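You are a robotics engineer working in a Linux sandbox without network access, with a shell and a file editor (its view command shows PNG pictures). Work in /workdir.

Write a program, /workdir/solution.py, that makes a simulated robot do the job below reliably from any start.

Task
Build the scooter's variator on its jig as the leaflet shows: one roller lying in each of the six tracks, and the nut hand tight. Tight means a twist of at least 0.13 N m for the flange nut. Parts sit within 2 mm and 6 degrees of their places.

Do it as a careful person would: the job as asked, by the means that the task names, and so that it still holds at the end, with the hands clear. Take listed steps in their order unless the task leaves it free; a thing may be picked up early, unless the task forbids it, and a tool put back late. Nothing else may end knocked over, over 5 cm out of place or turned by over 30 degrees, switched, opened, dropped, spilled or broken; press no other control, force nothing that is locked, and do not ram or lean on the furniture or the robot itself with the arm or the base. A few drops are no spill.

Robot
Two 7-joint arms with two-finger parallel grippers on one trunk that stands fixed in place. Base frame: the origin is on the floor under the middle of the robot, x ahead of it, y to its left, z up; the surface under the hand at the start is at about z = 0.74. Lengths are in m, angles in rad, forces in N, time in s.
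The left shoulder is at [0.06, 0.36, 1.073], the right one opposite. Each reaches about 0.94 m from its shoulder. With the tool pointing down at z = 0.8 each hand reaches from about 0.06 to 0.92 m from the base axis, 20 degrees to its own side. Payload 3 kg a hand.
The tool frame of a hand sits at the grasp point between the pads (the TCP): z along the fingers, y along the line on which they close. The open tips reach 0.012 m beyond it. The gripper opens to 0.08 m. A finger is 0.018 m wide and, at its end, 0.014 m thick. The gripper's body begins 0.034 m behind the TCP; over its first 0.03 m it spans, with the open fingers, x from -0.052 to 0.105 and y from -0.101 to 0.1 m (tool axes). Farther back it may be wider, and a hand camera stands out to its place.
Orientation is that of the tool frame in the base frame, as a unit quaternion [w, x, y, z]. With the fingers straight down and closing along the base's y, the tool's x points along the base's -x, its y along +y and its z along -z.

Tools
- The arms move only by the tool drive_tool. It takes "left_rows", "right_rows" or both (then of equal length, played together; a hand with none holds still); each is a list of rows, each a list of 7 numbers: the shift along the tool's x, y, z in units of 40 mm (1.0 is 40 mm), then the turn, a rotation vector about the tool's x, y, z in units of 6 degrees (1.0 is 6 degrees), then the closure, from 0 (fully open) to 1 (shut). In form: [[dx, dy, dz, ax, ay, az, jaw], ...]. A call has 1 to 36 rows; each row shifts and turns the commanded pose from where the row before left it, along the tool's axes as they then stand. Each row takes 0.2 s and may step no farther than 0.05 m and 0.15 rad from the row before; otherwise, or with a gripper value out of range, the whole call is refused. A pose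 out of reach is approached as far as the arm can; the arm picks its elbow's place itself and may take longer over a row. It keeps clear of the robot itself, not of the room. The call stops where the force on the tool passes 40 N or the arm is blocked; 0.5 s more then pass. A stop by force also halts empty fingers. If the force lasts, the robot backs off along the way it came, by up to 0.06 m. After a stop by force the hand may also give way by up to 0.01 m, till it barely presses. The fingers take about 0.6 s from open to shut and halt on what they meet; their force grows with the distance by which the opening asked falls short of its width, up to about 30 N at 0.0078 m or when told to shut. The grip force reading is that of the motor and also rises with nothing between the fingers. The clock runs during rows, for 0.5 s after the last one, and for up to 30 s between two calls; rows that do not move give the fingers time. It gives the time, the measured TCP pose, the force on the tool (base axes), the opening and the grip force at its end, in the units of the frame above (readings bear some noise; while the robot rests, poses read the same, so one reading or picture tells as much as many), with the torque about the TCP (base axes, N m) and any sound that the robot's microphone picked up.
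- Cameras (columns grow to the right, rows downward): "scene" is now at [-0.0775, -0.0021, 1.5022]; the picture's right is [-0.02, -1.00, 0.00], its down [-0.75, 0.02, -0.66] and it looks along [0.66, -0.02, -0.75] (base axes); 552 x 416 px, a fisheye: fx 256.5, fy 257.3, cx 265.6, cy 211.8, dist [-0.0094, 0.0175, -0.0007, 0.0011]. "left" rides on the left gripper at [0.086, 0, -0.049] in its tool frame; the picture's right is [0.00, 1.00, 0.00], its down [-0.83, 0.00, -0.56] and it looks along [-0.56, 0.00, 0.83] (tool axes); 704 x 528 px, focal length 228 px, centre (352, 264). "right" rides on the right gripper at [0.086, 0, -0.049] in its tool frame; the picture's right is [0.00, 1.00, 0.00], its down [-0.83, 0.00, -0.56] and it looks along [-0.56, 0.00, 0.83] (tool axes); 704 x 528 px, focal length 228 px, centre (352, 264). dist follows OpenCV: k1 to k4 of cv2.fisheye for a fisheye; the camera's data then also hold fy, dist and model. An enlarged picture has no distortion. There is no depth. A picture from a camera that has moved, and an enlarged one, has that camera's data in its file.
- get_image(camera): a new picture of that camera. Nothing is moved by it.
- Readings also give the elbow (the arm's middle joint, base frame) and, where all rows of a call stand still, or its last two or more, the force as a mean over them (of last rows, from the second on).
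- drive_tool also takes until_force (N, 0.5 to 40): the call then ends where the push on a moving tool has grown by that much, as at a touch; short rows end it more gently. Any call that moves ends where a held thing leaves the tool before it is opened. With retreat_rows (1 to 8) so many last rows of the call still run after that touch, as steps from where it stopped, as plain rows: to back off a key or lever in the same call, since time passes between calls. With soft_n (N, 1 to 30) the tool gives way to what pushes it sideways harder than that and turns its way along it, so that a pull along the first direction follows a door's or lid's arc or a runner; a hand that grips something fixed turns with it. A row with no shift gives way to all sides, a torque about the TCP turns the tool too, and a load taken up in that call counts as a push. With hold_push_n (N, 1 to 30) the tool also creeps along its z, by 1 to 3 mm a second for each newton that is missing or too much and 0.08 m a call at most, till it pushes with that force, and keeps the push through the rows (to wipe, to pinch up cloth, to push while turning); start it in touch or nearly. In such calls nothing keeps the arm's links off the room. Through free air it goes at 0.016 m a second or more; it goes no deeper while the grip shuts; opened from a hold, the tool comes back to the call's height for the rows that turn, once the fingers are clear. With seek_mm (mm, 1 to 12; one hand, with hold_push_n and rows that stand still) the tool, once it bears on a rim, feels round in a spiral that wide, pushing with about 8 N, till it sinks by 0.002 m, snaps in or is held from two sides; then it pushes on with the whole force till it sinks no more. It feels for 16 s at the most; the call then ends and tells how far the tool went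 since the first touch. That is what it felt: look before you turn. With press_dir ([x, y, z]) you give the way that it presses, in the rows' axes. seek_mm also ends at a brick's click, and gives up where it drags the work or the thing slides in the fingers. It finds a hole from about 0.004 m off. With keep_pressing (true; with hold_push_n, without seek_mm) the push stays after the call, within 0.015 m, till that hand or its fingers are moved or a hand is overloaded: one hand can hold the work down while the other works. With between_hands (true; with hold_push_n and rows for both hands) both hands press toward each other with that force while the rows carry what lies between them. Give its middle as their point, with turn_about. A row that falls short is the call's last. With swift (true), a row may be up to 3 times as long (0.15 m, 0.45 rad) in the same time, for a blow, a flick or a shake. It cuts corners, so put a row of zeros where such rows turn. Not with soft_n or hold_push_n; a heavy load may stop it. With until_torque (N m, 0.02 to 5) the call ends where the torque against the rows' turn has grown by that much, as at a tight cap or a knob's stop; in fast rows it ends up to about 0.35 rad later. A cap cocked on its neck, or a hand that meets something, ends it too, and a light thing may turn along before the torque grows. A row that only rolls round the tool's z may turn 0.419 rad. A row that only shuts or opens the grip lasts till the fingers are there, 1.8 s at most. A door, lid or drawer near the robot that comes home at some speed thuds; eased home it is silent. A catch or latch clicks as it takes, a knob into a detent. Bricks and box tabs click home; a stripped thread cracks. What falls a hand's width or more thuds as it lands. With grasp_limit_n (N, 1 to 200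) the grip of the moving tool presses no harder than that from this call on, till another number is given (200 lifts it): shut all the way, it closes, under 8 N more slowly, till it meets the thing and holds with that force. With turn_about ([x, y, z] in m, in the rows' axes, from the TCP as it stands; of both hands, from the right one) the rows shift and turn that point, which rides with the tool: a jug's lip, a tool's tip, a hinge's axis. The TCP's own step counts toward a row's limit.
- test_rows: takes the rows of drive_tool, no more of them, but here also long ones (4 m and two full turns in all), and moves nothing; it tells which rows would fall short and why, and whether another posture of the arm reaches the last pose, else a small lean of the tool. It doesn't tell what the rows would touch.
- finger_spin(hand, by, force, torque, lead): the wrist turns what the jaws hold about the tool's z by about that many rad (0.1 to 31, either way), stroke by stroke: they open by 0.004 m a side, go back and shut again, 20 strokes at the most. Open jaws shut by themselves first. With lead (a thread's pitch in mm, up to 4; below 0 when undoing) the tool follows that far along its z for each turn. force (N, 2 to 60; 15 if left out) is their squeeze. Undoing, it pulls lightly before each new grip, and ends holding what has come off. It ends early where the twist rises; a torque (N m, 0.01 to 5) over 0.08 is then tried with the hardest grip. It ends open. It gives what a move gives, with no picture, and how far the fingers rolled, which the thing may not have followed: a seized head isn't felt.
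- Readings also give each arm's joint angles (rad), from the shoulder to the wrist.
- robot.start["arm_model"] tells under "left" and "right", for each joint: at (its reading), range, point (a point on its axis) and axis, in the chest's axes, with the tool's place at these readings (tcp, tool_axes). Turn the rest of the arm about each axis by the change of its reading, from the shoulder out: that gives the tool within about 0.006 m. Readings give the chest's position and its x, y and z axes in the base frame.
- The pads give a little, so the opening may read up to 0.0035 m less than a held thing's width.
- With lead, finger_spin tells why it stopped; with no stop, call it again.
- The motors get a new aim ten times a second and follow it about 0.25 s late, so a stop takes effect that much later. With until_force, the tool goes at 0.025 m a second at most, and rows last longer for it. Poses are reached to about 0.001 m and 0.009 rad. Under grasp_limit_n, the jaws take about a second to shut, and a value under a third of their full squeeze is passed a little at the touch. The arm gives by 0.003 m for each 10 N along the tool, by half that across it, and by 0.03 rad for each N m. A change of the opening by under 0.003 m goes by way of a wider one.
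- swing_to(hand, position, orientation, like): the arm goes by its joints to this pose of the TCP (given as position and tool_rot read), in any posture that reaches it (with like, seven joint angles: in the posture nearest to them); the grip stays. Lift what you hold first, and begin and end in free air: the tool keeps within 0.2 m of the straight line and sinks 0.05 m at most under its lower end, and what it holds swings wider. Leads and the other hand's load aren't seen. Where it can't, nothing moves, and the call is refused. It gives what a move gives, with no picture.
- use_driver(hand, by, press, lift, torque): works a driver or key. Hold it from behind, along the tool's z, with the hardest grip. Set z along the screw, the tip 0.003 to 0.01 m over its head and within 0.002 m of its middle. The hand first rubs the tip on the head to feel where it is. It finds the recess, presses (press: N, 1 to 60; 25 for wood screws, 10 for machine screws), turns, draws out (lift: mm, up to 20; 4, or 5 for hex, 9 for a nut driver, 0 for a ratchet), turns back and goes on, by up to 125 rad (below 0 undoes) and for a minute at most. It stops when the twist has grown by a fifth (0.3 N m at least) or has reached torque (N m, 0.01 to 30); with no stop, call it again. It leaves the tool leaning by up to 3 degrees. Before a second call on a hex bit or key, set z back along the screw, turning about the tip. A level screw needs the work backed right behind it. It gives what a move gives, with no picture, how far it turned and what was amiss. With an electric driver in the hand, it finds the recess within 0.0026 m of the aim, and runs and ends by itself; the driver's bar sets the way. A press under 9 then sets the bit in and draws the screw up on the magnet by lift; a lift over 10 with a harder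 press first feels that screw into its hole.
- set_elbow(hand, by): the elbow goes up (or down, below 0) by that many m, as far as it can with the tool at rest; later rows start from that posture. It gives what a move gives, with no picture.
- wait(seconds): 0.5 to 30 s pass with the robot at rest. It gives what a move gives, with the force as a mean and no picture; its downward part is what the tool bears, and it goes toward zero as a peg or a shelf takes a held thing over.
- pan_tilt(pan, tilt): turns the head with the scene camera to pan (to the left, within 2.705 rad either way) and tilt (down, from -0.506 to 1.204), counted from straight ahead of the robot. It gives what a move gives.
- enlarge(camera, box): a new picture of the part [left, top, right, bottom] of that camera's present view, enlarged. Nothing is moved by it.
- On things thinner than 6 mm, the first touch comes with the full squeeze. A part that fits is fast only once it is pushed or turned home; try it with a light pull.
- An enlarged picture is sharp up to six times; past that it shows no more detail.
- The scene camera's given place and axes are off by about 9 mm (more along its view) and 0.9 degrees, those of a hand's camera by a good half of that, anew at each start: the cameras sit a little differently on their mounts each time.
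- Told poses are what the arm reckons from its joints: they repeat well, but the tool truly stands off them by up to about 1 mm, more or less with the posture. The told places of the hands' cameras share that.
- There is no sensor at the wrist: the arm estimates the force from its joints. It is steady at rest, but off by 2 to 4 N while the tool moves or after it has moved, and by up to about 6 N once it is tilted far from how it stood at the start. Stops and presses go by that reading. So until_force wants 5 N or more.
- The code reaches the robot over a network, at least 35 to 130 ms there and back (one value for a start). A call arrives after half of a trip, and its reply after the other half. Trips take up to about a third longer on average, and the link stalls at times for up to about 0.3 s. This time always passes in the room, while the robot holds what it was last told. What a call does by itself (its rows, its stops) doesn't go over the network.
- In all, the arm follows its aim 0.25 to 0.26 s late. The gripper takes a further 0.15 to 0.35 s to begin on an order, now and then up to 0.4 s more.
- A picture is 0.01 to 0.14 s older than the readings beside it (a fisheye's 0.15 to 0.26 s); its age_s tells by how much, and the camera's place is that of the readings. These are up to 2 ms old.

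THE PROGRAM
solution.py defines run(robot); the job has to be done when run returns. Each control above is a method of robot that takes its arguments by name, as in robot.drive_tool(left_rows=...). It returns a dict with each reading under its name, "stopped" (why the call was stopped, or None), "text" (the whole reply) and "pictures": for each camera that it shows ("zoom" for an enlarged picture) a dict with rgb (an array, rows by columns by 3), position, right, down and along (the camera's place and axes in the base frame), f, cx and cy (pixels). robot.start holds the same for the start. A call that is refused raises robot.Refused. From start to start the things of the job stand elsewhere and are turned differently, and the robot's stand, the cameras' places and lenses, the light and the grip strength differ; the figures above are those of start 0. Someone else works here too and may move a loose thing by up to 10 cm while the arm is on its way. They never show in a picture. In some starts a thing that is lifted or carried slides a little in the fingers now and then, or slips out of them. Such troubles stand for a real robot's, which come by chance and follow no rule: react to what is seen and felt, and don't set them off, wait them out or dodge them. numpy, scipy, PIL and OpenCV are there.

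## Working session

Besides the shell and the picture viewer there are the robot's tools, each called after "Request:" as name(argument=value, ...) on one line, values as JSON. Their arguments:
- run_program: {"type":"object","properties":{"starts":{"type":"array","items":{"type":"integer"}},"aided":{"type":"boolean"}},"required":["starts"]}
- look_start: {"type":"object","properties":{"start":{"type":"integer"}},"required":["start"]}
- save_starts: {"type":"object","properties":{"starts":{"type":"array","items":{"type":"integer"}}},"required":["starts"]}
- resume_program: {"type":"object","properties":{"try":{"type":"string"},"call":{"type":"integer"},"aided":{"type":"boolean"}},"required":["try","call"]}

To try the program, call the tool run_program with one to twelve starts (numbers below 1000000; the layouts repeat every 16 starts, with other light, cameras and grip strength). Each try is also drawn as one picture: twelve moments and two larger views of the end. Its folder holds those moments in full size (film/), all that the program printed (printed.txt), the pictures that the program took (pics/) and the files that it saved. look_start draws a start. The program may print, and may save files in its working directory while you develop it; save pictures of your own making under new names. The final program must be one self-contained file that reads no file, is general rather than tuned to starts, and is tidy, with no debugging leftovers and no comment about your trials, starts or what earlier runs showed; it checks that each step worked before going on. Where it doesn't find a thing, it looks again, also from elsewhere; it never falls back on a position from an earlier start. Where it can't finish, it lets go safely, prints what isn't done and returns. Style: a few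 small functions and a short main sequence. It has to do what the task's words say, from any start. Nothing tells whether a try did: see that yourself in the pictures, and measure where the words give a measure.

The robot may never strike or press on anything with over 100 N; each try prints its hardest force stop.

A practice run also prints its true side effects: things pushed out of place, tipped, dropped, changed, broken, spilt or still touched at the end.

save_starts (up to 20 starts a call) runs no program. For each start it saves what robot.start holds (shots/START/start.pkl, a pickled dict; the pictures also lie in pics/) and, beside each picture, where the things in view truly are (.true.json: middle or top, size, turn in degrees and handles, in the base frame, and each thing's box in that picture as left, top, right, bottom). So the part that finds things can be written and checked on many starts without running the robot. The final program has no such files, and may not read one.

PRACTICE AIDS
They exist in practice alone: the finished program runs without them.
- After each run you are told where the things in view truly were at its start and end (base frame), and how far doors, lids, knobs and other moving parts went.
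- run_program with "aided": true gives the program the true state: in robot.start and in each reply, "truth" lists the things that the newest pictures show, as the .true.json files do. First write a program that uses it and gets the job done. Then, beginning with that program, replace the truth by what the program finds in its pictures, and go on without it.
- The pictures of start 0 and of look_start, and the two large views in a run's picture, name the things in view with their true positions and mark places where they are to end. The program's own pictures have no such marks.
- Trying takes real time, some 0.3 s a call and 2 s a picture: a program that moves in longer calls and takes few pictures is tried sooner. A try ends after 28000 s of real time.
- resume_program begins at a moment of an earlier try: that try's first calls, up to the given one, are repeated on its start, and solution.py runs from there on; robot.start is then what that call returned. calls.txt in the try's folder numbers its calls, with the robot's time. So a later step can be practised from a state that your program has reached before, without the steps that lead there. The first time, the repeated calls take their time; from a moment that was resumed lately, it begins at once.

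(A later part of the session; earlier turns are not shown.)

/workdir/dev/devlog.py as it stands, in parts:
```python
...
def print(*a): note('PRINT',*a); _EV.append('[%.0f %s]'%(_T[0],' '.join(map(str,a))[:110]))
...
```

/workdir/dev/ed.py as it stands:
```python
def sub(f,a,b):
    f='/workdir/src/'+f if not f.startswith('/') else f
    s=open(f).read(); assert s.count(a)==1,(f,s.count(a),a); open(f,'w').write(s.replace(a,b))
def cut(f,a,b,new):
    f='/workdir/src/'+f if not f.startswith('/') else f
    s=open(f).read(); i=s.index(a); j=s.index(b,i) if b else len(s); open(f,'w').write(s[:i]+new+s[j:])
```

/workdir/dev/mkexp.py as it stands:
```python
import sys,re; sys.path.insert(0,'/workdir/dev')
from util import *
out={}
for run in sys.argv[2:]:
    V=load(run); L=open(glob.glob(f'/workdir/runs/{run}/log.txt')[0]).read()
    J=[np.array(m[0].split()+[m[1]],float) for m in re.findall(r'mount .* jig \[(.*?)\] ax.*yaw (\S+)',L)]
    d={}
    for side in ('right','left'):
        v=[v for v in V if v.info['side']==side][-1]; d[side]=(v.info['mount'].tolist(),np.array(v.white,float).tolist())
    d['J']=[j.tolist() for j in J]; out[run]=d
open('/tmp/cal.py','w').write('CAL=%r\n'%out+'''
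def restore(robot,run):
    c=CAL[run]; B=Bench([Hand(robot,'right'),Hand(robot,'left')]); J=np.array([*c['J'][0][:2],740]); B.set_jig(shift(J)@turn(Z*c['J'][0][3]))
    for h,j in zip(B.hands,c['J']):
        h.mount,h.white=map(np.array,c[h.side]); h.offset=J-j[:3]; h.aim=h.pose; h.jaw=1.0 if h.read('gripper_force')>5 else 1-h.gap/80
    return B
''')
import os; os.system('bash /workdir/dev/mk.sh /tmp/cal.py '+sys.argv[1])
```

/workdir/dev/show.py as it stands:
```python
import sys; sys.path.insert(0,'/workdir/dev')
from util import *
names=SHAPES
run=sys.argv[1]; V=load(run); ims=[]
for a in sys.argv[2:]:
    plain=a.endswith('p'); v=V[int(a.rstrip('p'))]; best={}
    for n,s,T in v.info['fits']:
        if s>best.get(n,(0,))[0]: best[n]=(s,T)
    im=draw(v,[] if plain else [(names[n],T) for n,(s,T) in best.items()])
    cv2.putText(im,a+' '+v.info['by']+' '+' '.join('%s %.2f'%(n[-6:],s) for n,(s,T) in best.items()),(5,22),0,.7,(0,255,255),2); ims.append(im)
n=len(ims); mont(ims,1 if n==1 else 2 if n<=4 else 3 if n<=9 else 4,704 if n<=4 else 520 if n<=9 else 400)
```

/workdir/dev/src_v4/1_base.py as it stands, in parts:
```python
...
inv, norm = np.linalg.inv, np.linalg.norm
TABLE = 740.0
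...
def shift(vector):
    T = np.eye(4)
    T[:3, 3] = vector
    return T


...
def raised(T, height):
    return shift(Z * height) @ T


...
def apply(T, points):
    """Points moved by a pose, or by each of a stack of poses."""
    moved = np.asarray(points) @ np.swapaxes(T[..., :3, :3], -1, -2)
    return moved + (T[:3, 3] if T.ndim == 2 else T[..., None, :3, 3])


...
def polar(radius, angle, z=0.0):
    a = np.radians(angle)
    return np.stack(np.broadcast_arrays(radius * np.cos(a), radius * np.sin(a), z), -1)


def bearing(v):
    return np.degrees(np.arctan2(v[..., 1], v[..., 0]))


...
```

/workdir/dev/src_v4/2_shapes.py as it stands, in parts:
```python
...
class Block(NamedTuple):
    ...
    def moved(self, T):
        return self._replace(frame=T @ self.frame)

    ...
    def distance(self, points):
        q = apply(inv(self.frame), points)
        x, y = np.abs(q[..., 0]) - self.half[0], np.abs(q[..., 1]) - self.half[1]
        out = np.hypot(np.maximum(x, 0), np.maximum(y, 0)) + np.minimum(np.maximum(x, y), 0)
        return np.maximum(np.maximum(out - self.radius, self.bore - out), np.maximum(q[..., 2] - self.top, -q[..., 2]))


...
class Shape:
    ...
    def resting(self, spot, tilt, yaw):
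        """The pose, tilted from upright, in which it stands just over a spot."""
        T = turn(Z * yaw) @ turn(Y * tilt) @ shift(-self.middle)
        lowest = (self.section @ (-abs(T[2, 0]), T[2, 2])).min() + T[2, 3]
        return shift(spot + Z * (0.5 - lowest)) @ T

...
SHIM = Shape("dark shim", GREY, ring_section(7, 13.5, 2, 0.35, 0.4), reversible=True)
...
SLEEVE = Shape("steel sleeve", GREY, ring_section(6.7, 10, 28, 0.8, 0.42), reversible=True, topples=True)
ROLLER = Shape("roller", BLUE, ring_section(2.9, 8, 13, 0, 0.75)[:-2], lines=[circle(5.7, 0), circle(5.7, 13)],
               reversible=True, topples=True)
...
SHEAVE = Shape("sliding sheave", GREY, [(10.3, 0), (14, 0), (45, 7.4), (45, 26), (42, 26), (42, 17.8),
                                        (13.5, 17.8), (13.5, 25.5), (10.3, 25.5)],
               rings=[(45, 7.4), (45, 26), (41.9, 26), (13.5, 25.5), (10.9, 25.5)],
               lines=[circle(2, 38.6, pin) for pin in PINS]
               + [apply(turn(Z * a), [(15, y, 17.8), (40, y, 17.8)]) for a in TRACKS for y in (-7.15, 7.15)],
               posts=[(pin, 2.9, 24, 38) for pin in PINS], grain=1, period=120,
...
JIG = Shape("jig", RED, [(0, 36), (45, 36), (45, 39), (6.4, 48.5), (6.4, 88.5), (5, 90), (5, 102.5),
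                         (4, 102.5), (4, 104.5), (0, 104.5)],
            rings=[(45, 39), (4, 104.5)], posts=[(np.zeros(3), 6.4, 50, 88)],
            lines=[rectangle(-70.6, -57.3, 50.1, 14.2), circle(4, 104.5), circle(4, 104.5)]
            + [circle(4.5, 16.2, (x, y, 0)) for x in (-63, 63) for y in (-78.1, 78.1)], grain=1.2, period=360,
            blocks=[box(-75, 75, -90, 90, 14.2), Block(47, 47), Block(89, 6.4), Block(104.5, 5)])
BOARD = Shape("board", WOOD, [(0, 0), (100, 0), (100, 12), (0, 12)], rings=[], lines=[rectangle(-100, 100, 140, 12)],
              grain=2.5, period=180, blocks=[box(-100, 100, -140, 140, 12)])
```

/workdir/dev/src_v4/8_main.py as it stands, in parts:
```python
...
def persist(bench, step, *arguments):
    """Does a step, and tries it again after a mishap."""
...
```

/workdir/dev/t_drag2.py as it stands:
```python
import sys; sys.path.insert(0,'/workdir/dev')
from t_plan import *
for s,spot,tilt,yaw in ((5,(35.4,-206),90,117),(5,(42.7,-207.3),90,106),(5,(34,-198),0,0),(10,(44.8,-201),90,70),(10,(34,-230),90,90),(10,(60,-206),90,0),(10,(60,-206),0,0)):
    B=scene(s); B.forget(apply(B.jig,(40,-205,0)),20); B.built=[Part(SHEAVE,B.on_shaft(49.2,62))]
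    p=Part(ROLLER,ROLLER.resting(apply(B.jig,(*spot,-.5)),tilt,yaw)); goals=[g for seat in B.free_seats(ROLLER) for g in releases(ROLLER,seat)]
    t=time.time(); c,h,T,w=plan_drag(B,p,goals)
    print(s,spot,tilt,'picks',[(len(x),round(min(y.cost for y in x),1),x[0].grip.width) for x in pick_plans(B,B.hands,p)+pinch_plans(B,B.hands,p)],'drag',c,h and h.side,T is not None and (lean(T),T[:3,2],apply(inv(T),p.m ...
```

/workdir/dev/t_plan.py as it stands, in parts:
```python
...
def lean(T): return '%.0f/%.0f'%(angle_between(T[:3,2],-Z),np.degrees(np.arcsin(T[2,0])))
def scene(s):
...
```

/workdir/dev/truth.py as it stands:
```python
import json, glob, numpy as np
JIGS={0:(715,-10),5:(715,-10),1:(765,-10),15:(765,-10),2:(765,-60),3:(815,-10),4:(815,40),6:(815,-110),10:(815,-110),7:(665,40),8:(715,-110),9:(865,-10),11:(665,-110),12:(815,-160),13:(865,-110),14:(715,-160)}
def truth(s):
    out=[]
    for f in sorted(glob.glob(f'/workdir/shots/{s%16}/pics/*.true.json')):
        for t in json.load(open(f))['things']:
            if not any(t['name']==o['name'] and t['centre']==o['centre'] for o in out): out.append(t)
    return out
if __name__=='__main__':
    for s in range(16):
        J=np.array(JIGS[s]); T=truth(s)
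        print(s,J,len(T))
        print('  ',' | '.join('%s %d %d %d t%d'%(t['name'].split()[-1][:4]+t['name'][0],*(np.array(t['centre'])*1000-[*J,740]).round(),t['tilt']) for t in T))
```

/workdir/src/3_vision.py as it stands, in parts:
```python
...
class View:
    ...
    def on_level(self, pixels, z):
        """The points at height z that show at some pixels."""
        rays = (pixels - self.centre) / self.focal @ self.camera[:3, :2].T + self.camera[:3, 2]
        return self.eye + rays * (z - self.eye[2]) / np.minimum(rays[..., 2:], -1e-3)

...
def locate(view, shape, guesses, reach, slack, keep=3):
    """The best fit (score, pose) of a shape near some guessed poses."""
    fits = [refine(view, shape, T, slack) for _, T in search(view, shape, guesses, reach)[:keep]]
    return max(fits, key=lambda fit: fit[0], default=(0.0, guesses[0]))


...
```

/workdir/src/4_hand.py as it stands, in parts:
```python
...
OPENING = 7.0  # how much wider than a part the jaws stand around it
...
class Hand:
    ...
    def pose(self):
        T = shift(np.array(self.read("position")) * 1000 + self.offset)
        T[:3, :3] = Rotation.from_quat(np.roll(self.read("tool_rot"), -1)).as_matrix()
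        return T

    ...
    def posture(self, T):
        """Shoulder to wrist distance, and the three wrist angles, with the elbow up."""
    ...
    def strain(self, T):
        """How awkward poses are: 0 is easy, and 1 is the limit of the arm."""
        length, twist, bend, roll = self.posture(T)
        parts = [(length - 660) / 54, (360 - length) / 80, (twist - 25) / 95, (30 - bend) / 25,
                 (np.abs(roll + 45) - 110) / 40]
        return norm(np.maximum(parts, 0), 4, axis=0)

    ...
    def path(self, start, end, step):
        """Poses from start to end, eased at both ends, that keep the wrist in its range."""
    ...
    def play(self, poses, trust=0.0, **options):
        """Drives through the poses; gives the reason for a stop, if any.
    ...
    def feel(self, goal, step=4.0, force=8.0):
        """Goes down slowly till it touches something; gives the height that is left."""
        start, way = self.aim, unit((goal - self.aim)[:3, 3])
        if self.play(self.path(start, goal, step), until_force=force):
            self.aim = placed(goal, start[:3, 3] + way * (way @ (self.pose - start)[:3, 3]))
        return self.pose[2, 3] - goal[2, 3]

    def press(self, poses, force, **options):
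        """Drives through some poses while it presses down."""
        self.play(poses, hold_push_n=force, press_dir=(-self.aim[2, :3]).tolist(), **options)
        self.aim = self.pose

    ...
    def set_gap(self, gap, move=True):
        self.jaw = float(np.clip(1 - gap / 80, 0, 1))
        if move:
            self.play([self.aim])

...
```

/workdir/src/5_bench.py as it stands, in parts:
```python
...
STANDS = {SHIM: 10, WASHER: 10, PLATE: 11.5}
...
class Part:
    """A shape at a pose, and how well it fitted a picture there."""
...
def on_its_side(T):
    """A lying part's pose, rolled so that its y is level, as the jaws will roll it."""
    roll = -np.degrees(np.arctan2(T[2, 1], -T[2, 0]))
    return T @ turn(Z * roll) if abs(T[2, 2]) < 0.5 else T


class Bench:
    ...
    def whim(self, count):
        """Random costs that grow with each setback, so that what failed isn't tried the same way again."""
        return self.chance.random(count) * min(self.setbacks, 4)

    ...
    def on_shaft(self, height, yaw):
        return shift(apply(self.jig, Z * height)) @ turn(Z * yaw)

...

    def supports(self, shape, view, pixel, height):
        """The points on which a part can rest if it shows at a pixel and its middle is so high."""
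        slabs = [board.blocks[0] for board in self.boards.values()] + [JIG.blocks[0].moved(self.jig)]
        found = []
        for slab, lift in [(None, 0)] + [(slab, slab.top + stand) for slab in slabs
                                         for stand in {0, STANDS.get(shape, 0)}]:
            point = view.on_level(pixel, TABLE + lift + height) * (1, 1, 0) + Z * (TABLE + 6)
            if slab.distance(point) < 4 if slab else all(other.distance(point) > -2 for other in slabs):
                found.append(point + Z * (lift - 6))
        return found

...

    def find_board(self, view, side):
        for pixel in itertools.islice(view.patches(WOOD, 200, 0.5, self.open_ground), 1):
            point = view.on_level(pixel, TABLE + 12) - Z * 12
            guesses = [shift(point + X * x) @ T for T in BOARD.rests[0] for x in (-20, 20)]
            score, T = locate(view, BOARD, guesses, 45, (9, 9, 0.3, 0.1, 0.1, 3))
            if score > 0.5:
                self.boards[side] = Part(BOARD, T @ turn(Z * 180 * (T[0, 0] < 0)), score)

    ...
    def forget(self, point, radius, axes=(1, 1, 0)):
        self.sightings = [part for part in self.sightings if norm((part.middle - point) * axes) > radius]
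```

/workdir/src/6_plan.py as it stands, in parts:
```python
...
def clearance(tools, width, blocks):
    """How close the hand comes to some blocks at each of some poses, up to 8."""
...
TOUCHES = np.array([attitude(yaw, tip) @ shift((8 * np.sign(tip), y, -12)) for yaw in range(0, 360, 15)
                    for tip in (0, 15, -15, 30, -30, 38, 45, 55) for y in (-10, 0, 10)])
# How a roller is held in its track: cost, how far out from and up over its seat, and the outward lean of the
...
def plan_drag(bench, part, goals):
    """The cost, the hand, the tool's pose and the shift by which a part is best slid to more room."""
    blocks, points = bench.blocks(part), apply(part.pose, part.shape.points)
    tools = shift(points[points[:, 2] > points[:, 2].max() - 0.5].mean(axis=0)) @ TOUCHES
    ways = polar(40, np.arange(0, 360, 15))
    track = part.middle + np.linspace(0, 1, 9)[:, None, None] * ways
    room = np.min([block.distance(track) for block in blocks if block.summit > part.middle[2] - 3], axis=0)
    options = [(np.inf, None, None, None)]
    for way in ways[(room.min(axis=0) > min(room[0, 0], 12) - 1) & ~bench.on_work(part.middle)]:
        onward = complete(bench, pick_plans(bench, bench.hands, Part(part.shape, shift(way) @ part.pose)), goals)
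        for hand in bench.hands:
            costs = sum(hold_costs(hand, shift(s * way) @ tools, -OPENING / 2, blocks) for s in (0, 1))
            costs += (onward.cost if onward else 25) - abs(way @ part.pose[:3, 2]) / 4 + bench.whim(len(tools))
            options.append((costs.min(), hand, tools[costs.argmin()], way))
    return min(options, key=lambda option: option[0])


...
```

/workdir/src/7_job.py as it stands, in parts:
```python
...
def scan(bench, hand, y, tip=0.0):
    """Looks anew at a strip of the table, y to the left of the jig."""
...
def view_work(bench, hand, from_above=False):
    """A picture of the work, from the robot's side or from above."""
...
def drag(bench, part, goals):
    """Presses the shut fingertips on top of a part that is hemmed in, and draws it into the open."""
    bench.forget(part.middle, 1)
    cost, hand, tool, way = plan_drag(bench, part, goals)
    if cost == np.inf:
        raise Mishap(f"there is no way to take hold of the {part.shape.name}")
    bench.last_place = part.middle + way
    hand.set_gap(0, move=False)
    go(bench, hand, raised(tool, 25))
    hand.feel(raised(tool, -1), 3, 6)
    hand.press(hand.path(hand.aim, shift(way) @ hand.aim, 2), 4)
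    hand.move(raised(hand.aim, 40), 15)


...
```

```bash
cd /workdir; cat > /tmp/d.py <<'E'
import sys; sys.path.insert(0,'/workdir/dev')
from t_plan import *
s,spot,tilt,yaw=5,(35.4,-206),90,117
B=scene(s); B.forget(apply(B.jig,(40,-205,0)),20); B.built=[Part(SHEAVE,B.on_shaft(49.2,62))]
p=Part(ROLLER,ROLLER.resting(apply(B.jig,(*spot,-.5)),tilt,yaw))
blocks, points = B.blocks(p), apply(p.pose, p.shape.points)
top=points[points[:, 2] > points[:, 2].max() - 0.5].mean(axis=0); print(top,p.middle)
tools = shift(top) @ TOUCHES
room=clearance(tools,-3.5,blocks); room2=clearance(shift(Y*40)@tools,-3.5,blocks)
for k in np.argsort(-room)[:16]:
    T=tools[k]; print(lean(T),'yaw',bearing(-T[:3,0]).round(),apply(inv(T),top),room[k].round(1),room2[k].round(1),[(h.strain(T).round(2),np.round(h.posture(T))) for h in B.hands])
ways = polar(40, np.arange(0, 360, 15))
track = p.middle + np.linspace(0, 1, 9)[:, None, None] * ways
room = np.min([block.distance(track) for block in blocks if block.summit > p.middle[2] - 3], axis=0); print(room[0,0],room.min(axis=0))
E
python3 /tmp/d.py
```

```text
import 0.7196917533874512 {'dark shim': 60, 'bright washer': 70, 'steel sleeve': 170, 'sliding sheave': 44, 'ramp plate': 328, 'guide bush': 637, 'flange nut': 400, 'pin': 55, 'roller': 180}
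[ 750.74 -215.85  755.89] [ 750.74 -215.85  748.  ]
45/45 yaw 180.0 [-8. 10. 12.] 3.2 6.6 [(np.float64(1.4), array([622., 153.,   9., -17.])), (np.float64(1.35), array([ 733.,   49.,   39., -105.]))]
38/38 yaw 180.0 [-8. 10. 12.] 3.2 7.1 [(np.float64(1.39), array([649., 155.,  12., -15.])), (np.float64(1.47), array([ 740.,   38.,   42., -114.]))]
45/45 yaw 165.0 [-8. 10. 12.] 0.3 -3.5 [(np.float64(0.99), array([604., 118.,  19., -40.])), (np.float64(1.18), array([ 723.,   42.,   27., -123.]))]
38/38 yaw 165.0 [-8. 10. 12.] -0.0 -4.6 [(np.float64(0.93), array([616., 110.,  16., -48.])), (np.float64(1.3), array([ 730.,   30.,   32., -134.]))]
30/30 yaw 165.0 [-8. 10. 12.] -0.4 -0.7 [(np.float64(0.7), array([606.,  82.,  15., -78.])), (np.float64(1.52), array([ 742.,   20.,   40., -142.]))]
30/-30 yaw -15.0 [  8. -10.  12.] -0.4 -0.7 [(np.float64(1.0), array([606.,  82.,  15., 102.])), (np.float64(1.52), array([742.,  20.,  40.,  38.]))]
30/30 yaw 180.0 [-8. 10. 12.] -0.5 4.1 [(np.float64(1.06), array([651., 124.,  18., -49.])), (np.float64(1.67), array([ 750.,   27.,   47., -123.]))]
30/-30 yaw -0.0 [  8. -10.  12.] -0.5 4.1 [(np.float64(1.72), array([651., 124.,  18., 131.])), (np.float64(1.67), array([750.,  27.,  47.,  57.]))]
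55/55 yaw 90.0 [ -8. -10.  12.] -0.8 -5.4 [(np.float64(0.61), array([693.,  48.,  86., -46.])), (np.float64(1.5), array([740.,  65.,  48.,  85.]))]
55/55 yaw 90.0 [-8.  0. 12.] -0.8 -5.4 [(np.float64(0.76), array([701.,  48.,  87., -48.])), (np.float64(1.64), array([748.,  65.,  49.,  85.]))]
55/55 yaw 90.0 [-8. 10. 12.] -0.8 -5.4 [(np.float64(0.9), array([709.,  48.,  89., -50.])), (np.float64(1.79), array([757.,  65.,  49.,  85.]))]
45/45 yaw 75.0 [ -8. -10.  12.] -1.0 3.1 [(np.float64(0.92), array([709.,  34.,  91., -44.])), (np.float64(2.05), array([771.,  50.,  61.,  85.]))]
0/-0 yaw 135.0 [  0. -10.  12.] -1.2 -0.6 [(np.float64(0.0), array([ 617.,    0.,   41., -124.])), (np.float64(2.9), array([ 816.,    0.,   71., -185.]))]
0/-0 yaw 135.0 [ 0.  0. 12.] -1.2 4.1 [(np.float64(0.0), array([ 625.,    0.,   42., -123.])), (np.float64(2.91), array([ 817.,    0.,   71., -185.]))]
0/-0 yaw 135.0 [ 0. 10. 12.] -1.2 4.1 [(np.float64(0.0), array([ 634.,    0.,   44., -123.])), (np.float64(2.93), array([ 818.,    0.,   71., -186.]))]
38/38 yaw 75.0 [ -8. -10.  12.] -1.4 3.5 [(np.float64(0.61), array([693.,  31.,  81., -43.])), (np.float64(2.09), array([773.,  42.,  61.,  90.]))]
9.141115905621191 [ 8.97  9.14  9.14  9.14  9.14  9.14  9.14 -0.02 -3.77 -3.77 -3.77 -3.77 -3.77 -3.77 -3.77 -3.77 -3.77 -0.02  1.61 -8.   -8.   -8.   -8.   -1.38]
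```

```bash
cd /workdir; python3 - <<'E'
import sys; sys.path.insert(0,'dev')
from ed import *
sub('6_plan.py',"for y in (-10, 0, 10)])","for y in (-11.5, 0, 11.5)])")
sub('6_plan.py','''    tools = shift(points[points[:, 2] > points[:, 2].max() - 0.5].mean(axis=0)) @ TOUCHES
''','''    top = points[points[:, 2] > points[:, 2].max() - 0.5].mean(axis=0)
    tools = np.vstack([shift(top + along * part.pose[:3, 2] * (1, 1, 0)) @ TOUCHES for along in (0, -3.5, 3.5)])
''')
sub('6_plan.py',"tools, -OPENING / 2, blocks) for s in (0, 1))","tools, -OPENING, blocks) for s in (0, 1))")
E
python3 dev/t_drag2.py
```

```text
import 0.7277481555938721 {'dark shim': 60, 'bright washer': 70, 'steel sleeve': 170, 'sliding sheave': 44, 'ramp plate': 328, 'guide bush': 637, 'flange nut': 400, 'pin': 55, 'roller': 180}
5 (35.4, -206) 90 picks [] drag 19.75723112015868 right ('15/15', array([-0.  , -0.26, -0.97]), array([ -4.96, -13.09,  12.7 ])) [ 0. 40.  0.] 1.9776690006256104
5 (42.7, -207.3) 90 picks [] drag 20.92931272660998 right ('30/30', array([ 0.43, -0.25, -0.87]), array([-5.77, 13.93, 13.17])) [-10.35  38.64   0.  ] 1.6488845348358154
5 (34, -198) 0 picks [] drag 26.51887579013005 right ('15/15', array([ 0.18, -0.18, -0.97]), array([-7.61, 11.5 , 10.55])) [10.35 38.64  0.  ] 1.7484781742095947
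10 (44.8, -201) 90 picks [] drag 0.5680760657572348 right ('30/30', array([ 0.43, -0.25, -0.87]), array([-7.95, 11.5 , 11.91])) [ 0. 40.  0.] 0.47251057624816895
10 (34, -230) 90 picks [] drag inf None False None 0.33010411262512207
10 (60, -206) 90 picks [] drag 32.32310826248751 right ('38/38', array([ 0.53, -0.31, -0.79]), array([-5.55,  9.75, 13.78])) [-10.35  38.64   0.  ] 0.5327088832855225
10 (60, -206) 0 picks [] drag 37.9586240400336 right ('45/45', array([ 0.61, -0.35, -0.71]), array([-6.94, 11.5 , 10.94])) [-10.35  38.64   0.  ] 0.7437520027160645
```

```bash
cd /workdir; python3 - <<'E'
import sys; sys.path.insert(0,'dev')
from ed import *
sub('6_plan.py',"    ways = polar(40, np.arange(0, 360, 15))\n","    ways = polar(np.array([[35], [75]]), np.arange(0, 360, 15)).reshape(-1, 3)\n")
sub('6_plan.py',"costs += (onward.cost if onward else 25) - abs(way @ part.pose[:3, 2]) / 4 + bench.whim(len(tools))",
"costs += (onward.cost if onward else 25) + norm(np.cross(way, part.pose[:3, 2])) / 6 + bench.whim(len(tools))")
E
python3 dev/t_drag2.py
cat > dev/x8.py <<'E'
def body(robot):
    B=restore(robot,'028_start101'); h=B.hands[0]
    B.built=[Part(SHIM,B.on_shaft(47,0)),Part(SLEEVE,B.on_shaft(49,0)),Part(SHEAVE,B.on_shaft(49.2,62))]
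    h.set_gap(45,move=False); view_work(B,h,True)
    scan(B,h,-225); scan(B,h,-75)
    B.sightings=[p for p in B.sightings if p.shape is not ROLLER or norm((p.middle-(750,-216,0))[:2])<20]
    persist(B,build_in,ROLLER)
E
python3 dev/mkexp.py dev/x8.py 028_start101
```

```text
import 0.7396445274353027 {'dark shim': 60, 'bright washer': 70, 'steel sleeve': 170, 'sliding sheave': 44, 'ramp plate': 328, 'guide bush': 637, 'flange nut': 400, 'pin': 55, 'roller': 180}
5 (35.4, -206) 90 picks [] drag 31.316220558615488 right ('15/15', array([-0.  , -0.26, -0.97]), array([ -4.96, -13.09,  12.7 ])) [ 0. 35.  0.] 3.0813238620758057
5 (42.7, -207.3) 90 picks [] drag 30.910181390979606 right ('30/30', array([ 0.43, -0.25, -0.87]), array([-5.77, 13.93, 13.17])) [-9.06 33.81  0.  ] 2.6837422847747803
5 (34, -198) 0 picks [] drag 32.35270631850847 right ('15/15', array([ 0.18, -0.18, -0.97]), array([-7.61, 11.5 , 10.55])) [ 9.06 33.81  0.  ] 3.08622670173645
10 (44.8, -201) 90 picks [] drag 11.961163466043686 right ('30/30', array([ 0.43, -0.25, -0.87]), array([-7.95, 11.5 , 11.91])) [ 0. 35.  0.] 1.0591943264007568
10 (34, -230) 90 picks [] drag inf None False None 0.588900089263916
10 (60, -206) 90 picks [] drag 39.37628827407236 right ('38/38', array([ 0.53, -0.31, -0.79]), array([-5.55,  9.75, 13.78])) [-24.75  24.75   0.  ] 0.9555644989013672
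10 (60, -206) 0 picks [] drag 43.93640783352032 right ('45/45', array([ 0.61, -0.35, -0.71]), array([-6.94, 11.5 , 10.94])) [-24.75  24.75   0.  ] 1.2978103160858154
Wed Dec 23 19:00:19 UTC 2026
```

Request:
resume_program(try="028_start101", call=103)

```text
start 101: the program ran to its end; ended at 245 s after 34 calls; force stops 0; side effects: none; picture: runs/032_start101/film.png
truly, at the start (base frame, m): dark shim middle [0.576, 0.369, 0.763], turned -95.0 degrees; steel sleeve middle [0.664, 0.109, 0.754], turned -98.0 degrees; sliding sheave middle [0.566, 0.456, 0.759], turned 163.0 degrees; ramp plate middle [0.658, 0.197, 0.77], turned -95.0 degrees; bright washer middle [0.565, 0.239, 0.763], turned -95.0 degrees; roller weight middle [0.618, -0.02, 0.748], turned -26.0 degrees; roller weight middle [0.549, -0.372, 0.76], turned -48.0 degrees; roller weight middle [0.648, -0.349, 0.76], turned 177.0 degrees; roller weight middle [0.75, -0.216, 0.748], turned -153.0 degrees; roller weight middle [0.507, -0.226, 0.748], turned 8.0 degrees; roller weight middle [0.71, -0.422, 0.76], turned 6.0 degrees; guide bush middle [0.493, -0.269, 0.747], turned 57.0 degrees; guide bush middle [0.499, -0.005, 0.747], turned -47.0 degrees; guide bush middle [0.507, -0.378, 0.747], turned -116.0 degrees; flange nut middle [0.705, 0.414, 0.75], turned 176.0 degrees; roller board middle [0.64, -0.285, 0.749], turned -90.0 degrees
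truly, at the end (base frame, m): steel sleeve middle [0.715, -0.01, 0.803], turned -85.0 degrees; sliding sheave middle [0.715, -0.01, 0.808], turned 152.0 degrees; ramp plate middle [0.658, 0.197, 0.77], turned -95.0 degrees; bright washer middle [0.565, 0.239, 0.763], turned -95.0 degrees; roller weight middle [0.618, -0.02, 0.748], turned -26.0 degrees; roller weight middle [0.696, 0.001, 0.807], turned -29.0 degrees; roller weight middle [0.755, -0.214, 0.748], turned -154.0 degrees; roller weight middle [0.507, -0.226, 0.748], turned 8.0 degrees; roller weight middle [0.711, -0.421, 0.76], turned 6.0 degrees; guide bush middle [0.493, -0.269, 0.747], turned 57.0 degrees; guide bush middle [0.499, -0.005, 0.747], turned -47.0 degrees; variator jig middle [0.715, -0.01, 0.792], turned -90.0 degrees; sheave board middle [0.627, 0.264, 0.753], turned -95.0 degrees; variator leaflet middle [1.0, 0.003, 0.873], turned -91.0 degrees; yellow wiping cloth middle [0.844, 0.291, 0.756], its own corners [[0.803, 0.328, 0.741], [0.889, 0.298, 0.741], [0.786, 0.236, 0.766], [0.737, 0.33, 0.742]], 32% lying open; roller board middle [0.64, -0.284, 0.749], turned -90.0 degrees
sim 245 real 111 cpu 11 drag
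```

```bash
cd /workdir; grep -v "fit " runs/032_start101/log.txt | cut -c1-220
```

```text
 174.5 c1        l travel<park<view_work 22 [ 400.3  480.1 1000.1] err [0.29 0.06 0.12] 0.3 gap 44.8 F [ 0.2 -0.3  0.9] Mz 0.21 st 0.69 q -41 -27 55 1 m-20  
 180.5 c2        r travel<view_work<body 24 [687.4  38.2 898.3] err [-0.84  0.02  0.89] 0.2 gap 45.1 F [-0.3  0.3 -0.1] Mz 0.05 st 0.17 q 11 -35 70 -65 m-68  
 180.5 c3      look 0 right view_work [714.35  -9.96 812.  ] 52
 186.6 c4        r travel<scan<body 24 [ 576.4 -234.9  961.2] err [ 0.09 -0.14  0.27] 0.4 gap 80.1 F [ 0.2  1.2 -1. ] Mz 0.02 st 0.00 q 0 0 45 14 m14  
 186.6 c5      look 1 right scan [ 638.87 -284.83  740.  ] 220
 186.6 c6      look 2 right scan [ 573.96 -234.72  740.  ] 125
 186.6 c7      look 3 right scan [ 723.96 -234.98  740.  ] 125
 186.6 c7    scan -225 cpu 0.88 [('bush', 0.71, 492, -269, 748), ('roller', 0.64, 506, -225, 748), ('roller', 0.53, 745, -219, 760)]
 189.7 c8        r travel<scan<body 7 [576.5 -84.3 961.2] err [-0.07  0.46  0.27] 0.2 gap 80.1 F [-0.2 -1.1  0.9] Mz -0.12 st 0.00 q 6 -2 48 29 m28  
 189.7 c9      look 4 right scan [574.22 -84.72 740.  ] 125
 189.7 c10     look 5 right scan [724.22 -84.98 740.  ] 125
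 189.7 c10   scan -75 cpu 0.50 [('bush', 0.77, 499, -4, 748), ('roller', 0.67, 617, -20, 748)]
 189.7 c10   bring cpu 0.69
 189.7 c10   CHOOSE cpu 0.18 ('right', np.float64(4.8), array([ 745.38, -219.1 ,  759.94]), False)
 194.5 c11       r travel<inspect<fetch 10 [ 733.4 -221.4  840.8] err [0.18 0.09 0.04] 0.1 gap 20.3 F [-1.9  0.7 -1.8] Mz 0.00 st 0.00 q 2 0 45 10 m9  
 194.5 c12     look 6 right inspect [ 745.38 -219.1   759.94] 33.00
 194.5 c12   inspect roller 0.52 [ 752.24 -222.04  748.34] ax[-0.45  0.9  -0.  ] yaw -63.6 moved [  3.96   2.88 -11.6 ]
 194.5 c12   CHOOSE cpu 0.21 None
 194.5 c12   DRAG 3.15 31.19 [ 0. 35.  0.]
 203.4 c13       r travel<drag<fetch 21 [ 736.4 -216.8  794.9] err [ 0.12  0.9  -0.03] 0.1 gap 0.0 F [-0.1  0.3  2. ] Mz 0.02 st 0.00 q 9 -27 52 -58 m-62  
 205.8 c14       r feel<drag<fetch 9 [ 736.4 -217.4  769.9] err [0.12 0.3  0.97] 0.1 gap 0.0 F [-0.5  0.4  3.2] Mz 0.18 st 0.00 q 8 -28 50 -58 m-62  
 210.0 c15       r press<drag<fetch 18 [ 736.3 -182.4  766.2] err [ 0.02  0.3  -2.73] 0.2 gap 0.0 F [ 0.2 -1.2  3.1] Mz 0.09 st 0.00 q 8 -27 52 -56 m-60  
 211.6 c16       r move<drag<fetch 5 [ 736.1 -182.6  805.4] err [-0.2 -0.2 -0.8] 0.1 gap 0.0 F [-1.  -1.2 -1.1] Mz 0.26 st 0.00 q 9 -26 55 -57 m-61  
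 216.0 c17       r travel<scan<find 19 [ 616.  -180.1  974.3] err [-0.24  0.92 -0.23] 0.4 gap 80.1 F [0.8 2.4 1.7] Mz -0.05 st 0.00 q 5 1 64 17 m16  
 216.0 c18     look 7 right scan [ 574.05 -180.97  740.  ] 125
 216.0 c19     look 8 right scan [ 724.05 -181.24  740.  ] 125
 216.0 c19   scan -171.26 cpu 0.35 [('bush', 0.71, 492, -269, 748), ('roller', 0.6, 753, -213, 748), ('roller', 0.53, 506, -225, 748)]
 216.0 c19   CHOOSE cpu 2.25 ('right', np.float64(3.4), array([ 647.18, -347.79,  759.98]), False)
 221.9 c20       r travel<inspect<fetch 9 [ 634.8 -345.4  832.9] err [-0.34 -0.31 -0.7 ] 0.2 gap 20.3 F [1.2 1.6 1. ] Mz -0.05 st 0.00 q -2 -1 32 7 m8  
 221.9 c21     look 9 right inspect [ 647.18 -347.79  759.98] 33.00
 221.9 c21   inspect roller 0.75 [ 647.81 -354.5   760.29] ax[0.05 1.   0.02] yaw 87.3 moved [ 0.93 -0.22  0.42]
 221.9 c21   PICK roller right cost 3.46 w 13 lean 1 tip -0 -> lean 15 tip 15 goal [696.34   6.88 812.23] ax[-0.47 -0.88  0.  ] yaw -28.3 held [-12.2   0.   13.6] gz 72.2
 223.9 c22       r travel<pick<pick 4 [ 636.2 -347.9  808.6] err [ 0.31  0.4  -0.44] 0.2 gap 20.3 F [ 0.   0.1 -0.1] Mz -0.09 st 0.00 q 1 1 30 3 m2  
 226.3 c23       r feel<pick<pick 7 [ 635.8 -347.1  774.3] err [-0.12  0.58  0.26] 0.2 gap 20.3 F [-1.9 -0.8  0.4] Mz 0.04 st 0.14 q 1 2 26 3 m2  
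 227.4 c24       r set_gap<pick<pick 1 [ 635.8 -347.1  774.3] err [-0.12  0.58  0.26] 0.2 gap 11.9 F [-1.9 -0.9  0.3] Mz 0.01 st 0.14 q 1 2 26 3 m2  
 228.8 c25       r move<pick<pick 4 [ 636.3 -348.   793.9] err [ 0.4   0.03 -0.14] 0.2 gap 11.9 F [-1.4  0.7 -1.7] Mz 0.02 st 0.06 q 1 1 28 2 m2  
 236.1 c26       r travel<carry<lay_roller 33 [700.4  -1.9 850.8] err [-0.2   0.88 -0.05] 0.5 gap 11.9 F [0.  1.  0.6] Mz 0.13 st 0.00 q 21 -40 47 -96 m-106  
 236.1 c27     look 10 right regard [693.18   2.14 834.16] 16.40
 236.1 c27     held True [-12.34   0.07  13.63] change [ 0.    0.07 -0.22] [-0.19 -0.02 -0.63]
 236.1 c28     look 11 right lay_roller [714.35  -9.96 812.  ] 52
 237.4 c29       r move<lay_roller<build_in 2 [702.5  -3.3 842.5] err [0.22 0.35 0.22] 0.1 gap 11.9 F [-1.5  1.3  0.1] Mz -0.09 st 0.00 q 21 -40 47 -97 m-107  
 239.2 c30       r feel<lay_roller<build_in 6 [701.4  -3.1 828.3] err [ 0.97 -0.44  0.02] 0.1 gap 11.9 F [-1.4  0.8  0.5] Mz 0.02 st 0.00 q 20 -40 45 -96 m-106  
 240.5 c31       r set_gap<let_go<lay_roller 1 [701.3  -3.1 828.3] err [ 0.87 -0.44  0.02] 0.1 gap 16.1 F [-1.4  0.8  0.7] Mz 0.02 st 0.00 q 20 -40 45 -96 m-106  
 241.9 c32       r let_go<lay_roller<build_in 4 [701.4  -3.  873.1] err [ 0.97 -0.34 -0.18] 0.1 gap 16.1 F [-0.7  1.  -1.8] Mz -0.16 st 0.00 q 22 -38 49 -98 m-108  
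 244.7 c33       r travel<view_work<check_work 9 [688.6  38.  897.6] err [ 0.36 -0.18  0.19] 0.3 gap 45.1 F [-1.   1.9  0.4] Mz -0.09 st 0.18 q 13 -37 71 -64 m-68  
 244.7 c34     look 12 right view_work [714.35  -9.96 812.  ] 52
 244.7 c34   CHECK roller True missing 5 [([-18.6, 10.7, 67.8], 1.0)] strays []
```

```bash
cd /workdir; python3 - <<'E'
import sys; sys.path.insert(0,'dev')
from ed import *
sub('7_job.py','''    hand.feel(raised(tool, -1), 3, 6)
    hand.press(hand.path(hand.aim, shift(way) @ hand.aim, 2), 4)
''','''    start = raised(tool, hand.feel(raised(tool, -4), 3) - 5.5)
    hand.play([start] + hand.path(start, shift(way) @ start, 3))
''')
cut('5_bench.py','    def supports(','    def find_board','''    def overhang(self, point, lift):
        """How far a point lies beside the board or the jig's base that is this high; for the table, within any."""
        slabs = [board.blocks[0] for board in self.boards.values()] + [JIG.blocks[0].moved(self.jig)]
        gaps = [slab.distance(point * (1, 1, 0) + Z * (TABLE + 6)) for slab in slabs if lift in (0, slab.top)]
        return min(gaps, default=np.inf) if lift else 4 - min(gaps)

    def recognise(self, view, pixel, shape, reach):
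        """The part of a shape, at rest in any way, that best fits the picture near a pixel."""
        sag = 6 if shape.period == 120 else 0.7
        floors = {(0, 0), (JIG.blocks[0].top, 0), (BOARD.height, 0), (BOARD.height, STANDS.get(shape, 0))}
        fits = [(0.0, np.eye(4))]
        for rests, (lift, stand) in itertools.product(shape.rests, floors):
            tilt, height = sag if abs(rests[0][2, 2]) > 0.5 else 5, apply(rests[0], shape.middle)[2]
            point = view.on_level(pixel, TABLE + lift + stand + height) - Z * height
            if self.overhang(point, lift) < 6:
                score, T = locate(view, shape, [shift(point) @ T for T in rests], reach, (5, 5, sag, tilt, tilt, 10))
                fits.append((score * (0.75 if self.overhang(apply(T, shape.middle), lift) > 2 * sag else 1), T))
        score, T = max(fits, key=lambda fit: fit[0])
        return Part(shape, on_its_side(T), score)

''')
E
cat dev/t_find.py; python3 dev/mkexp.py dev/x8.py 028_start101
```

```text
import sys; sys.path.insert(0,'/workdir/dev')
from util import *
from truth import *
from multiprocessing import Pool
cv2.setNumThreads(1)
def one(s):
    V,J=tiles(s); T=[t for t in truth(s) if 'board' not in t['name']]; B=Bench(); B.set_jig(J['right']); B.trace=[]; rc=B.recognise; B.recognise=lambda v,*a:(lambda p:(p and B.trace.append((p,v)),p)[1])(rc(v,*a)); t0=time.process_time()
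    wide=[v for v in V if 1/v.scale(v.info['point'])>0.7]
    for v in wide: B.find_board(v,1 if v.info['side']=='left' else -1)
    for v in V:
        if v not in wide: B.find_parts(v)
    out=['== %d  %.0fs boards %s'%(s,time.process_time()-t0,[(round(float(b.score),2),*(b.pose[:2,3]-B.jig[:2,3]).round(1).tolist(),round(float(wrap(bearing(b.pose[:3,0]),180)),1)) for b in B.boards.values()])]
    rec=[]
    def match(p):
        for t in T:
            d=p.middle-np.array(t['centre'])*1000+(Z*6.3 if p.shape is SHEAVE else 0)
            if p.shape.name in t['name'] and norm(d)<7: return t,d
        return None,None
    got=[]
    for p in B.loose:
        t,d=match(p); got.append(t)
        if t is None: out.append('  FALSE %s %.2f %s'%(p.shape.name,p.score,(p.middle-B.jig[:3,3]).round()))
        elif norm(d)>2.5 and p.shape is not PLATE: out.append('  off %s %.2f %s'%(p.shape.name,p.score,d))
        if t: rec.append((p.shape.name,'best',p.score))
    for t in T:
        if t not in got: out.append('  MISS %s %s %s'%(t['name'],t['centre'],[(p.shape.name,round(float(p.score),2)) for p,v in B.trace if norm(p.middle-np.array(t['centre'])*1000)<20]))
    for p,v in B.trace: rec.append((p.shape.name,'true' if match(p)[0] else 'false',p.score))
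    return '\n'.join(out),rec
if __name__=='__main__':
    R=[]
    for o,r in Pool(2).imap(one,[int(a) for a in sys.argv[1:]] or range(16)): print(o,flush=True); R+=r
    for n in sorted({r[0] for r in R}):
        print('%-15s'%n,*['%s %d %s'%(k,len(x),np.percentile(x,[0,10,50,90,100])) for k in ('best','true','false') for x in [[r[2] for r in R if r[:2]==(n,k)]] if x])
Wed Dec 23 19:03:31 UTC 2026
```

Request:
resume_program(try="028_start101", call=103)

```text
start 101: the program ran to its end; ended at 244 s after 32 calls; force stops 0; side effects: none; picture: runs/033_start101/film.png
truly, at the start (base frame, m): dark shim middle [0.576, 0.369, 0.763], turned -95.0 degrees; steel sleeve middle [0.664, 0.109, 0.754], turned -98.0 degrees; sliding sheave middle [0.566, 0.456, 0.759], turned 163.0 degrees; ramp plate middle [0.658, 0.197, 0.77], turned -95.0 degrees; bright washer middle [0.565, 0.239, 0.763], turned -95.0 degrees; roller weight middle [0.618, -0.02, 0.748], turned -26.0 degrees; roller weight middle [0.549, -0.372, 0.76], turned -48.0 degrees; roller weight middle [0.648, -0.349, 0.76], turned 177.0 degrees; roller weight middle [0.75, -0.216, 0.748], turned -153.0 degrees; roller weight middle [0.507, -0.226, 0.748], turned 8.0 degrees; roller weight middle [0.71, -0.422, 0.76], turned 6.0 degrees; guide bush middle [0.493, -0.269, 0.747], turned 57.0 degrees; guide bush middle [0.499, -0.005, 0.747], turned -47.0 degrees; guide bush middle [0.507, -0.378, 0.747], turned -116.0 degrees; flange nut middle [0.705, 0.414, 0.75], turned 176.0 degrees; roller board middle [0.64, -0.285, 0.749], turned -90.0 degrees
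truly, at the end (base frame, m): steel sleeve middle [0.715, -0.01, 0.803], turned -85.0 degrees; sliding sheave middle [0.715, -0.01, 0.808], turned 152.0 degrees; ramp plate middle [0.658, 0.197, 0.77], turned -95.0 degrees; bright washer middle [0.565, 0.239, 0.763], turned -95.0 degrees; roller weight middle [0.618, -0.02, 0.748], turned -26.0 degrees; roller weight middle [0.696, 0.0, 0.807], turned -27.0 degrees; roller weight middle [0.751, -0.213, 0.748], turned -134.0 degrees; roller weight middle [0.507, -0.226, 0.748], turned 8.0 degrees; roller weight middle [0.71, -0.422, 0.76], turned 6.0 degrees; guide bush middle [0.493, -0.269, 0.747], turned 57.0 degrees; guide bush middle [0.499, -0.005, 0.747], turned -47.0 degrees; variator jig middle [0.715, -0.01, 0.792], turned -90.0 degrees; sheave board middle [0.627, 0.264, 0.753], turned -95.0 degrees; variator leaflet middle [1.0, 0.003, 0.873], turned -91.0 degrees; yellow wiping cloth middle [0.844, 0.291, 0.756], its own corners [[0.803, 0.328, 0.741], [0.889, 0.298, 0.741], [0.786, 0.236, 0.766], [0.737, 0.33, 0.742]], 32% lying open; roller board middle [0.64, -0.285, 0.749], turned -90.0 degrees
sim 244 real 128 cpu 10 drag
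```

```bash
cd /workdir; grep -v "fit " runs/033_start101/log.txt | sed -n 6,24p | cut -c1-250; python3 dev/show.py 033_start101 3p 6p 7p 8p
```

```text
 186.6 c6      look 2 right scan [ 573.96 -234.72  740.  ] 125
 186.6 c7      look 3 right scan [ 723.96 -234.98  740.  ] 125
 186.6 c7    scan -225 cpu 0.92 [('bush', 0.71, 492, -269, 748), ('roller', 0.62, 506, -225, 748), ('roller', 0.5, 756, -219, 748)]
 189.7 c8        r travel<scan<body 7 [576.1 -84.2 961. ] err [-0.47  0.56  0.07] 0.2 gap 80.1 F [-0.1 -1.1  1.2] Mz -0.14 st 0.00 q 6 -2 48 29 m28  
 189.7 c9      look 4 right scan [574.22 -84.72 740.  ] 125
 189.7 c10     look 5 right scan [724.22 -84.98 740.  ] 125
 189.7 c10   scan -75 cpu 0.54 [('bush', 0.77, 498, -4, 748), ('roller', 0.68, 617, -20, 748)]
 189.7 c10   bring cpu 0.73
 189.7 c10   CHOOSE cpu 0.23 None
 189.7 c10   DRAG 2.47 30.04 [ 0. 35.  0.]
 201.8 c11       r travel<drag<fetch 32 [ 762.7 -203.2  795.6] err [-0.17 -0.07  0.17] 0.3 gap 0.0 F [-1.   1.2  0.3] Mz -0.12 st 0.36 q 2 -58 26 -87 m-85  
 204.4 c12       r feel<drag<fetch 10 [ 763.5 -202.5  767.7] err [0.63 0.63 1.27] 0.3 gap 0.0 F [-0.4  1.2  4.3] Mz -0.03 st 0.40 q 1 -59 24 -85 m-82  
 207.6 c13       r drag<fetch<build_in 13 [ 762.2 -167.8  765.9] err [-0.67  0.33 -0.3 ] 0.2 gap 0.0 F [-0.3  0.4 -0.5] Mz -0.08 st 0.35 q 2 -58 27 -84 m-83  
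 209.2 c14       r move<drag<fetch 5 [ 762.2 -168.   805.7] err [-0.67  0.13 -0.5 ] 0.2 gap 0.0 F [-1.3  0.8 -1.1] Mz 0.02 st 0.30 q 4 -56 29 -87 m-87  
 216.2 c15       r travel<scan<find 32 [ 615.9 -184.1  974.6] err [-0.34 -0.61  0.07] 0.1 gap 80.1 F [0.8 1.6 2.2] Mz -0.04 st 0.00 q 5 2 63 16 m15  
 216.2 c16     look 6 right scan [ 574.05 -183.45  740.  ] 125
 216.2 c17     look 7 right scan [ 724.05 -183.71  740.  ] 125
 216.2 c17   scan -173.73 cpu 0.36 [('bush', 0.71, 492, -269, 748), ('roller', 0.53, 506, -226, 748), ('roller', 0.48, 750, -213, 748)]
 216.2 c17   CHOOSE cpu 2.25 ('right', np.float64(3.4), array([ 647.03, -349.07,  759.96]), False)
```

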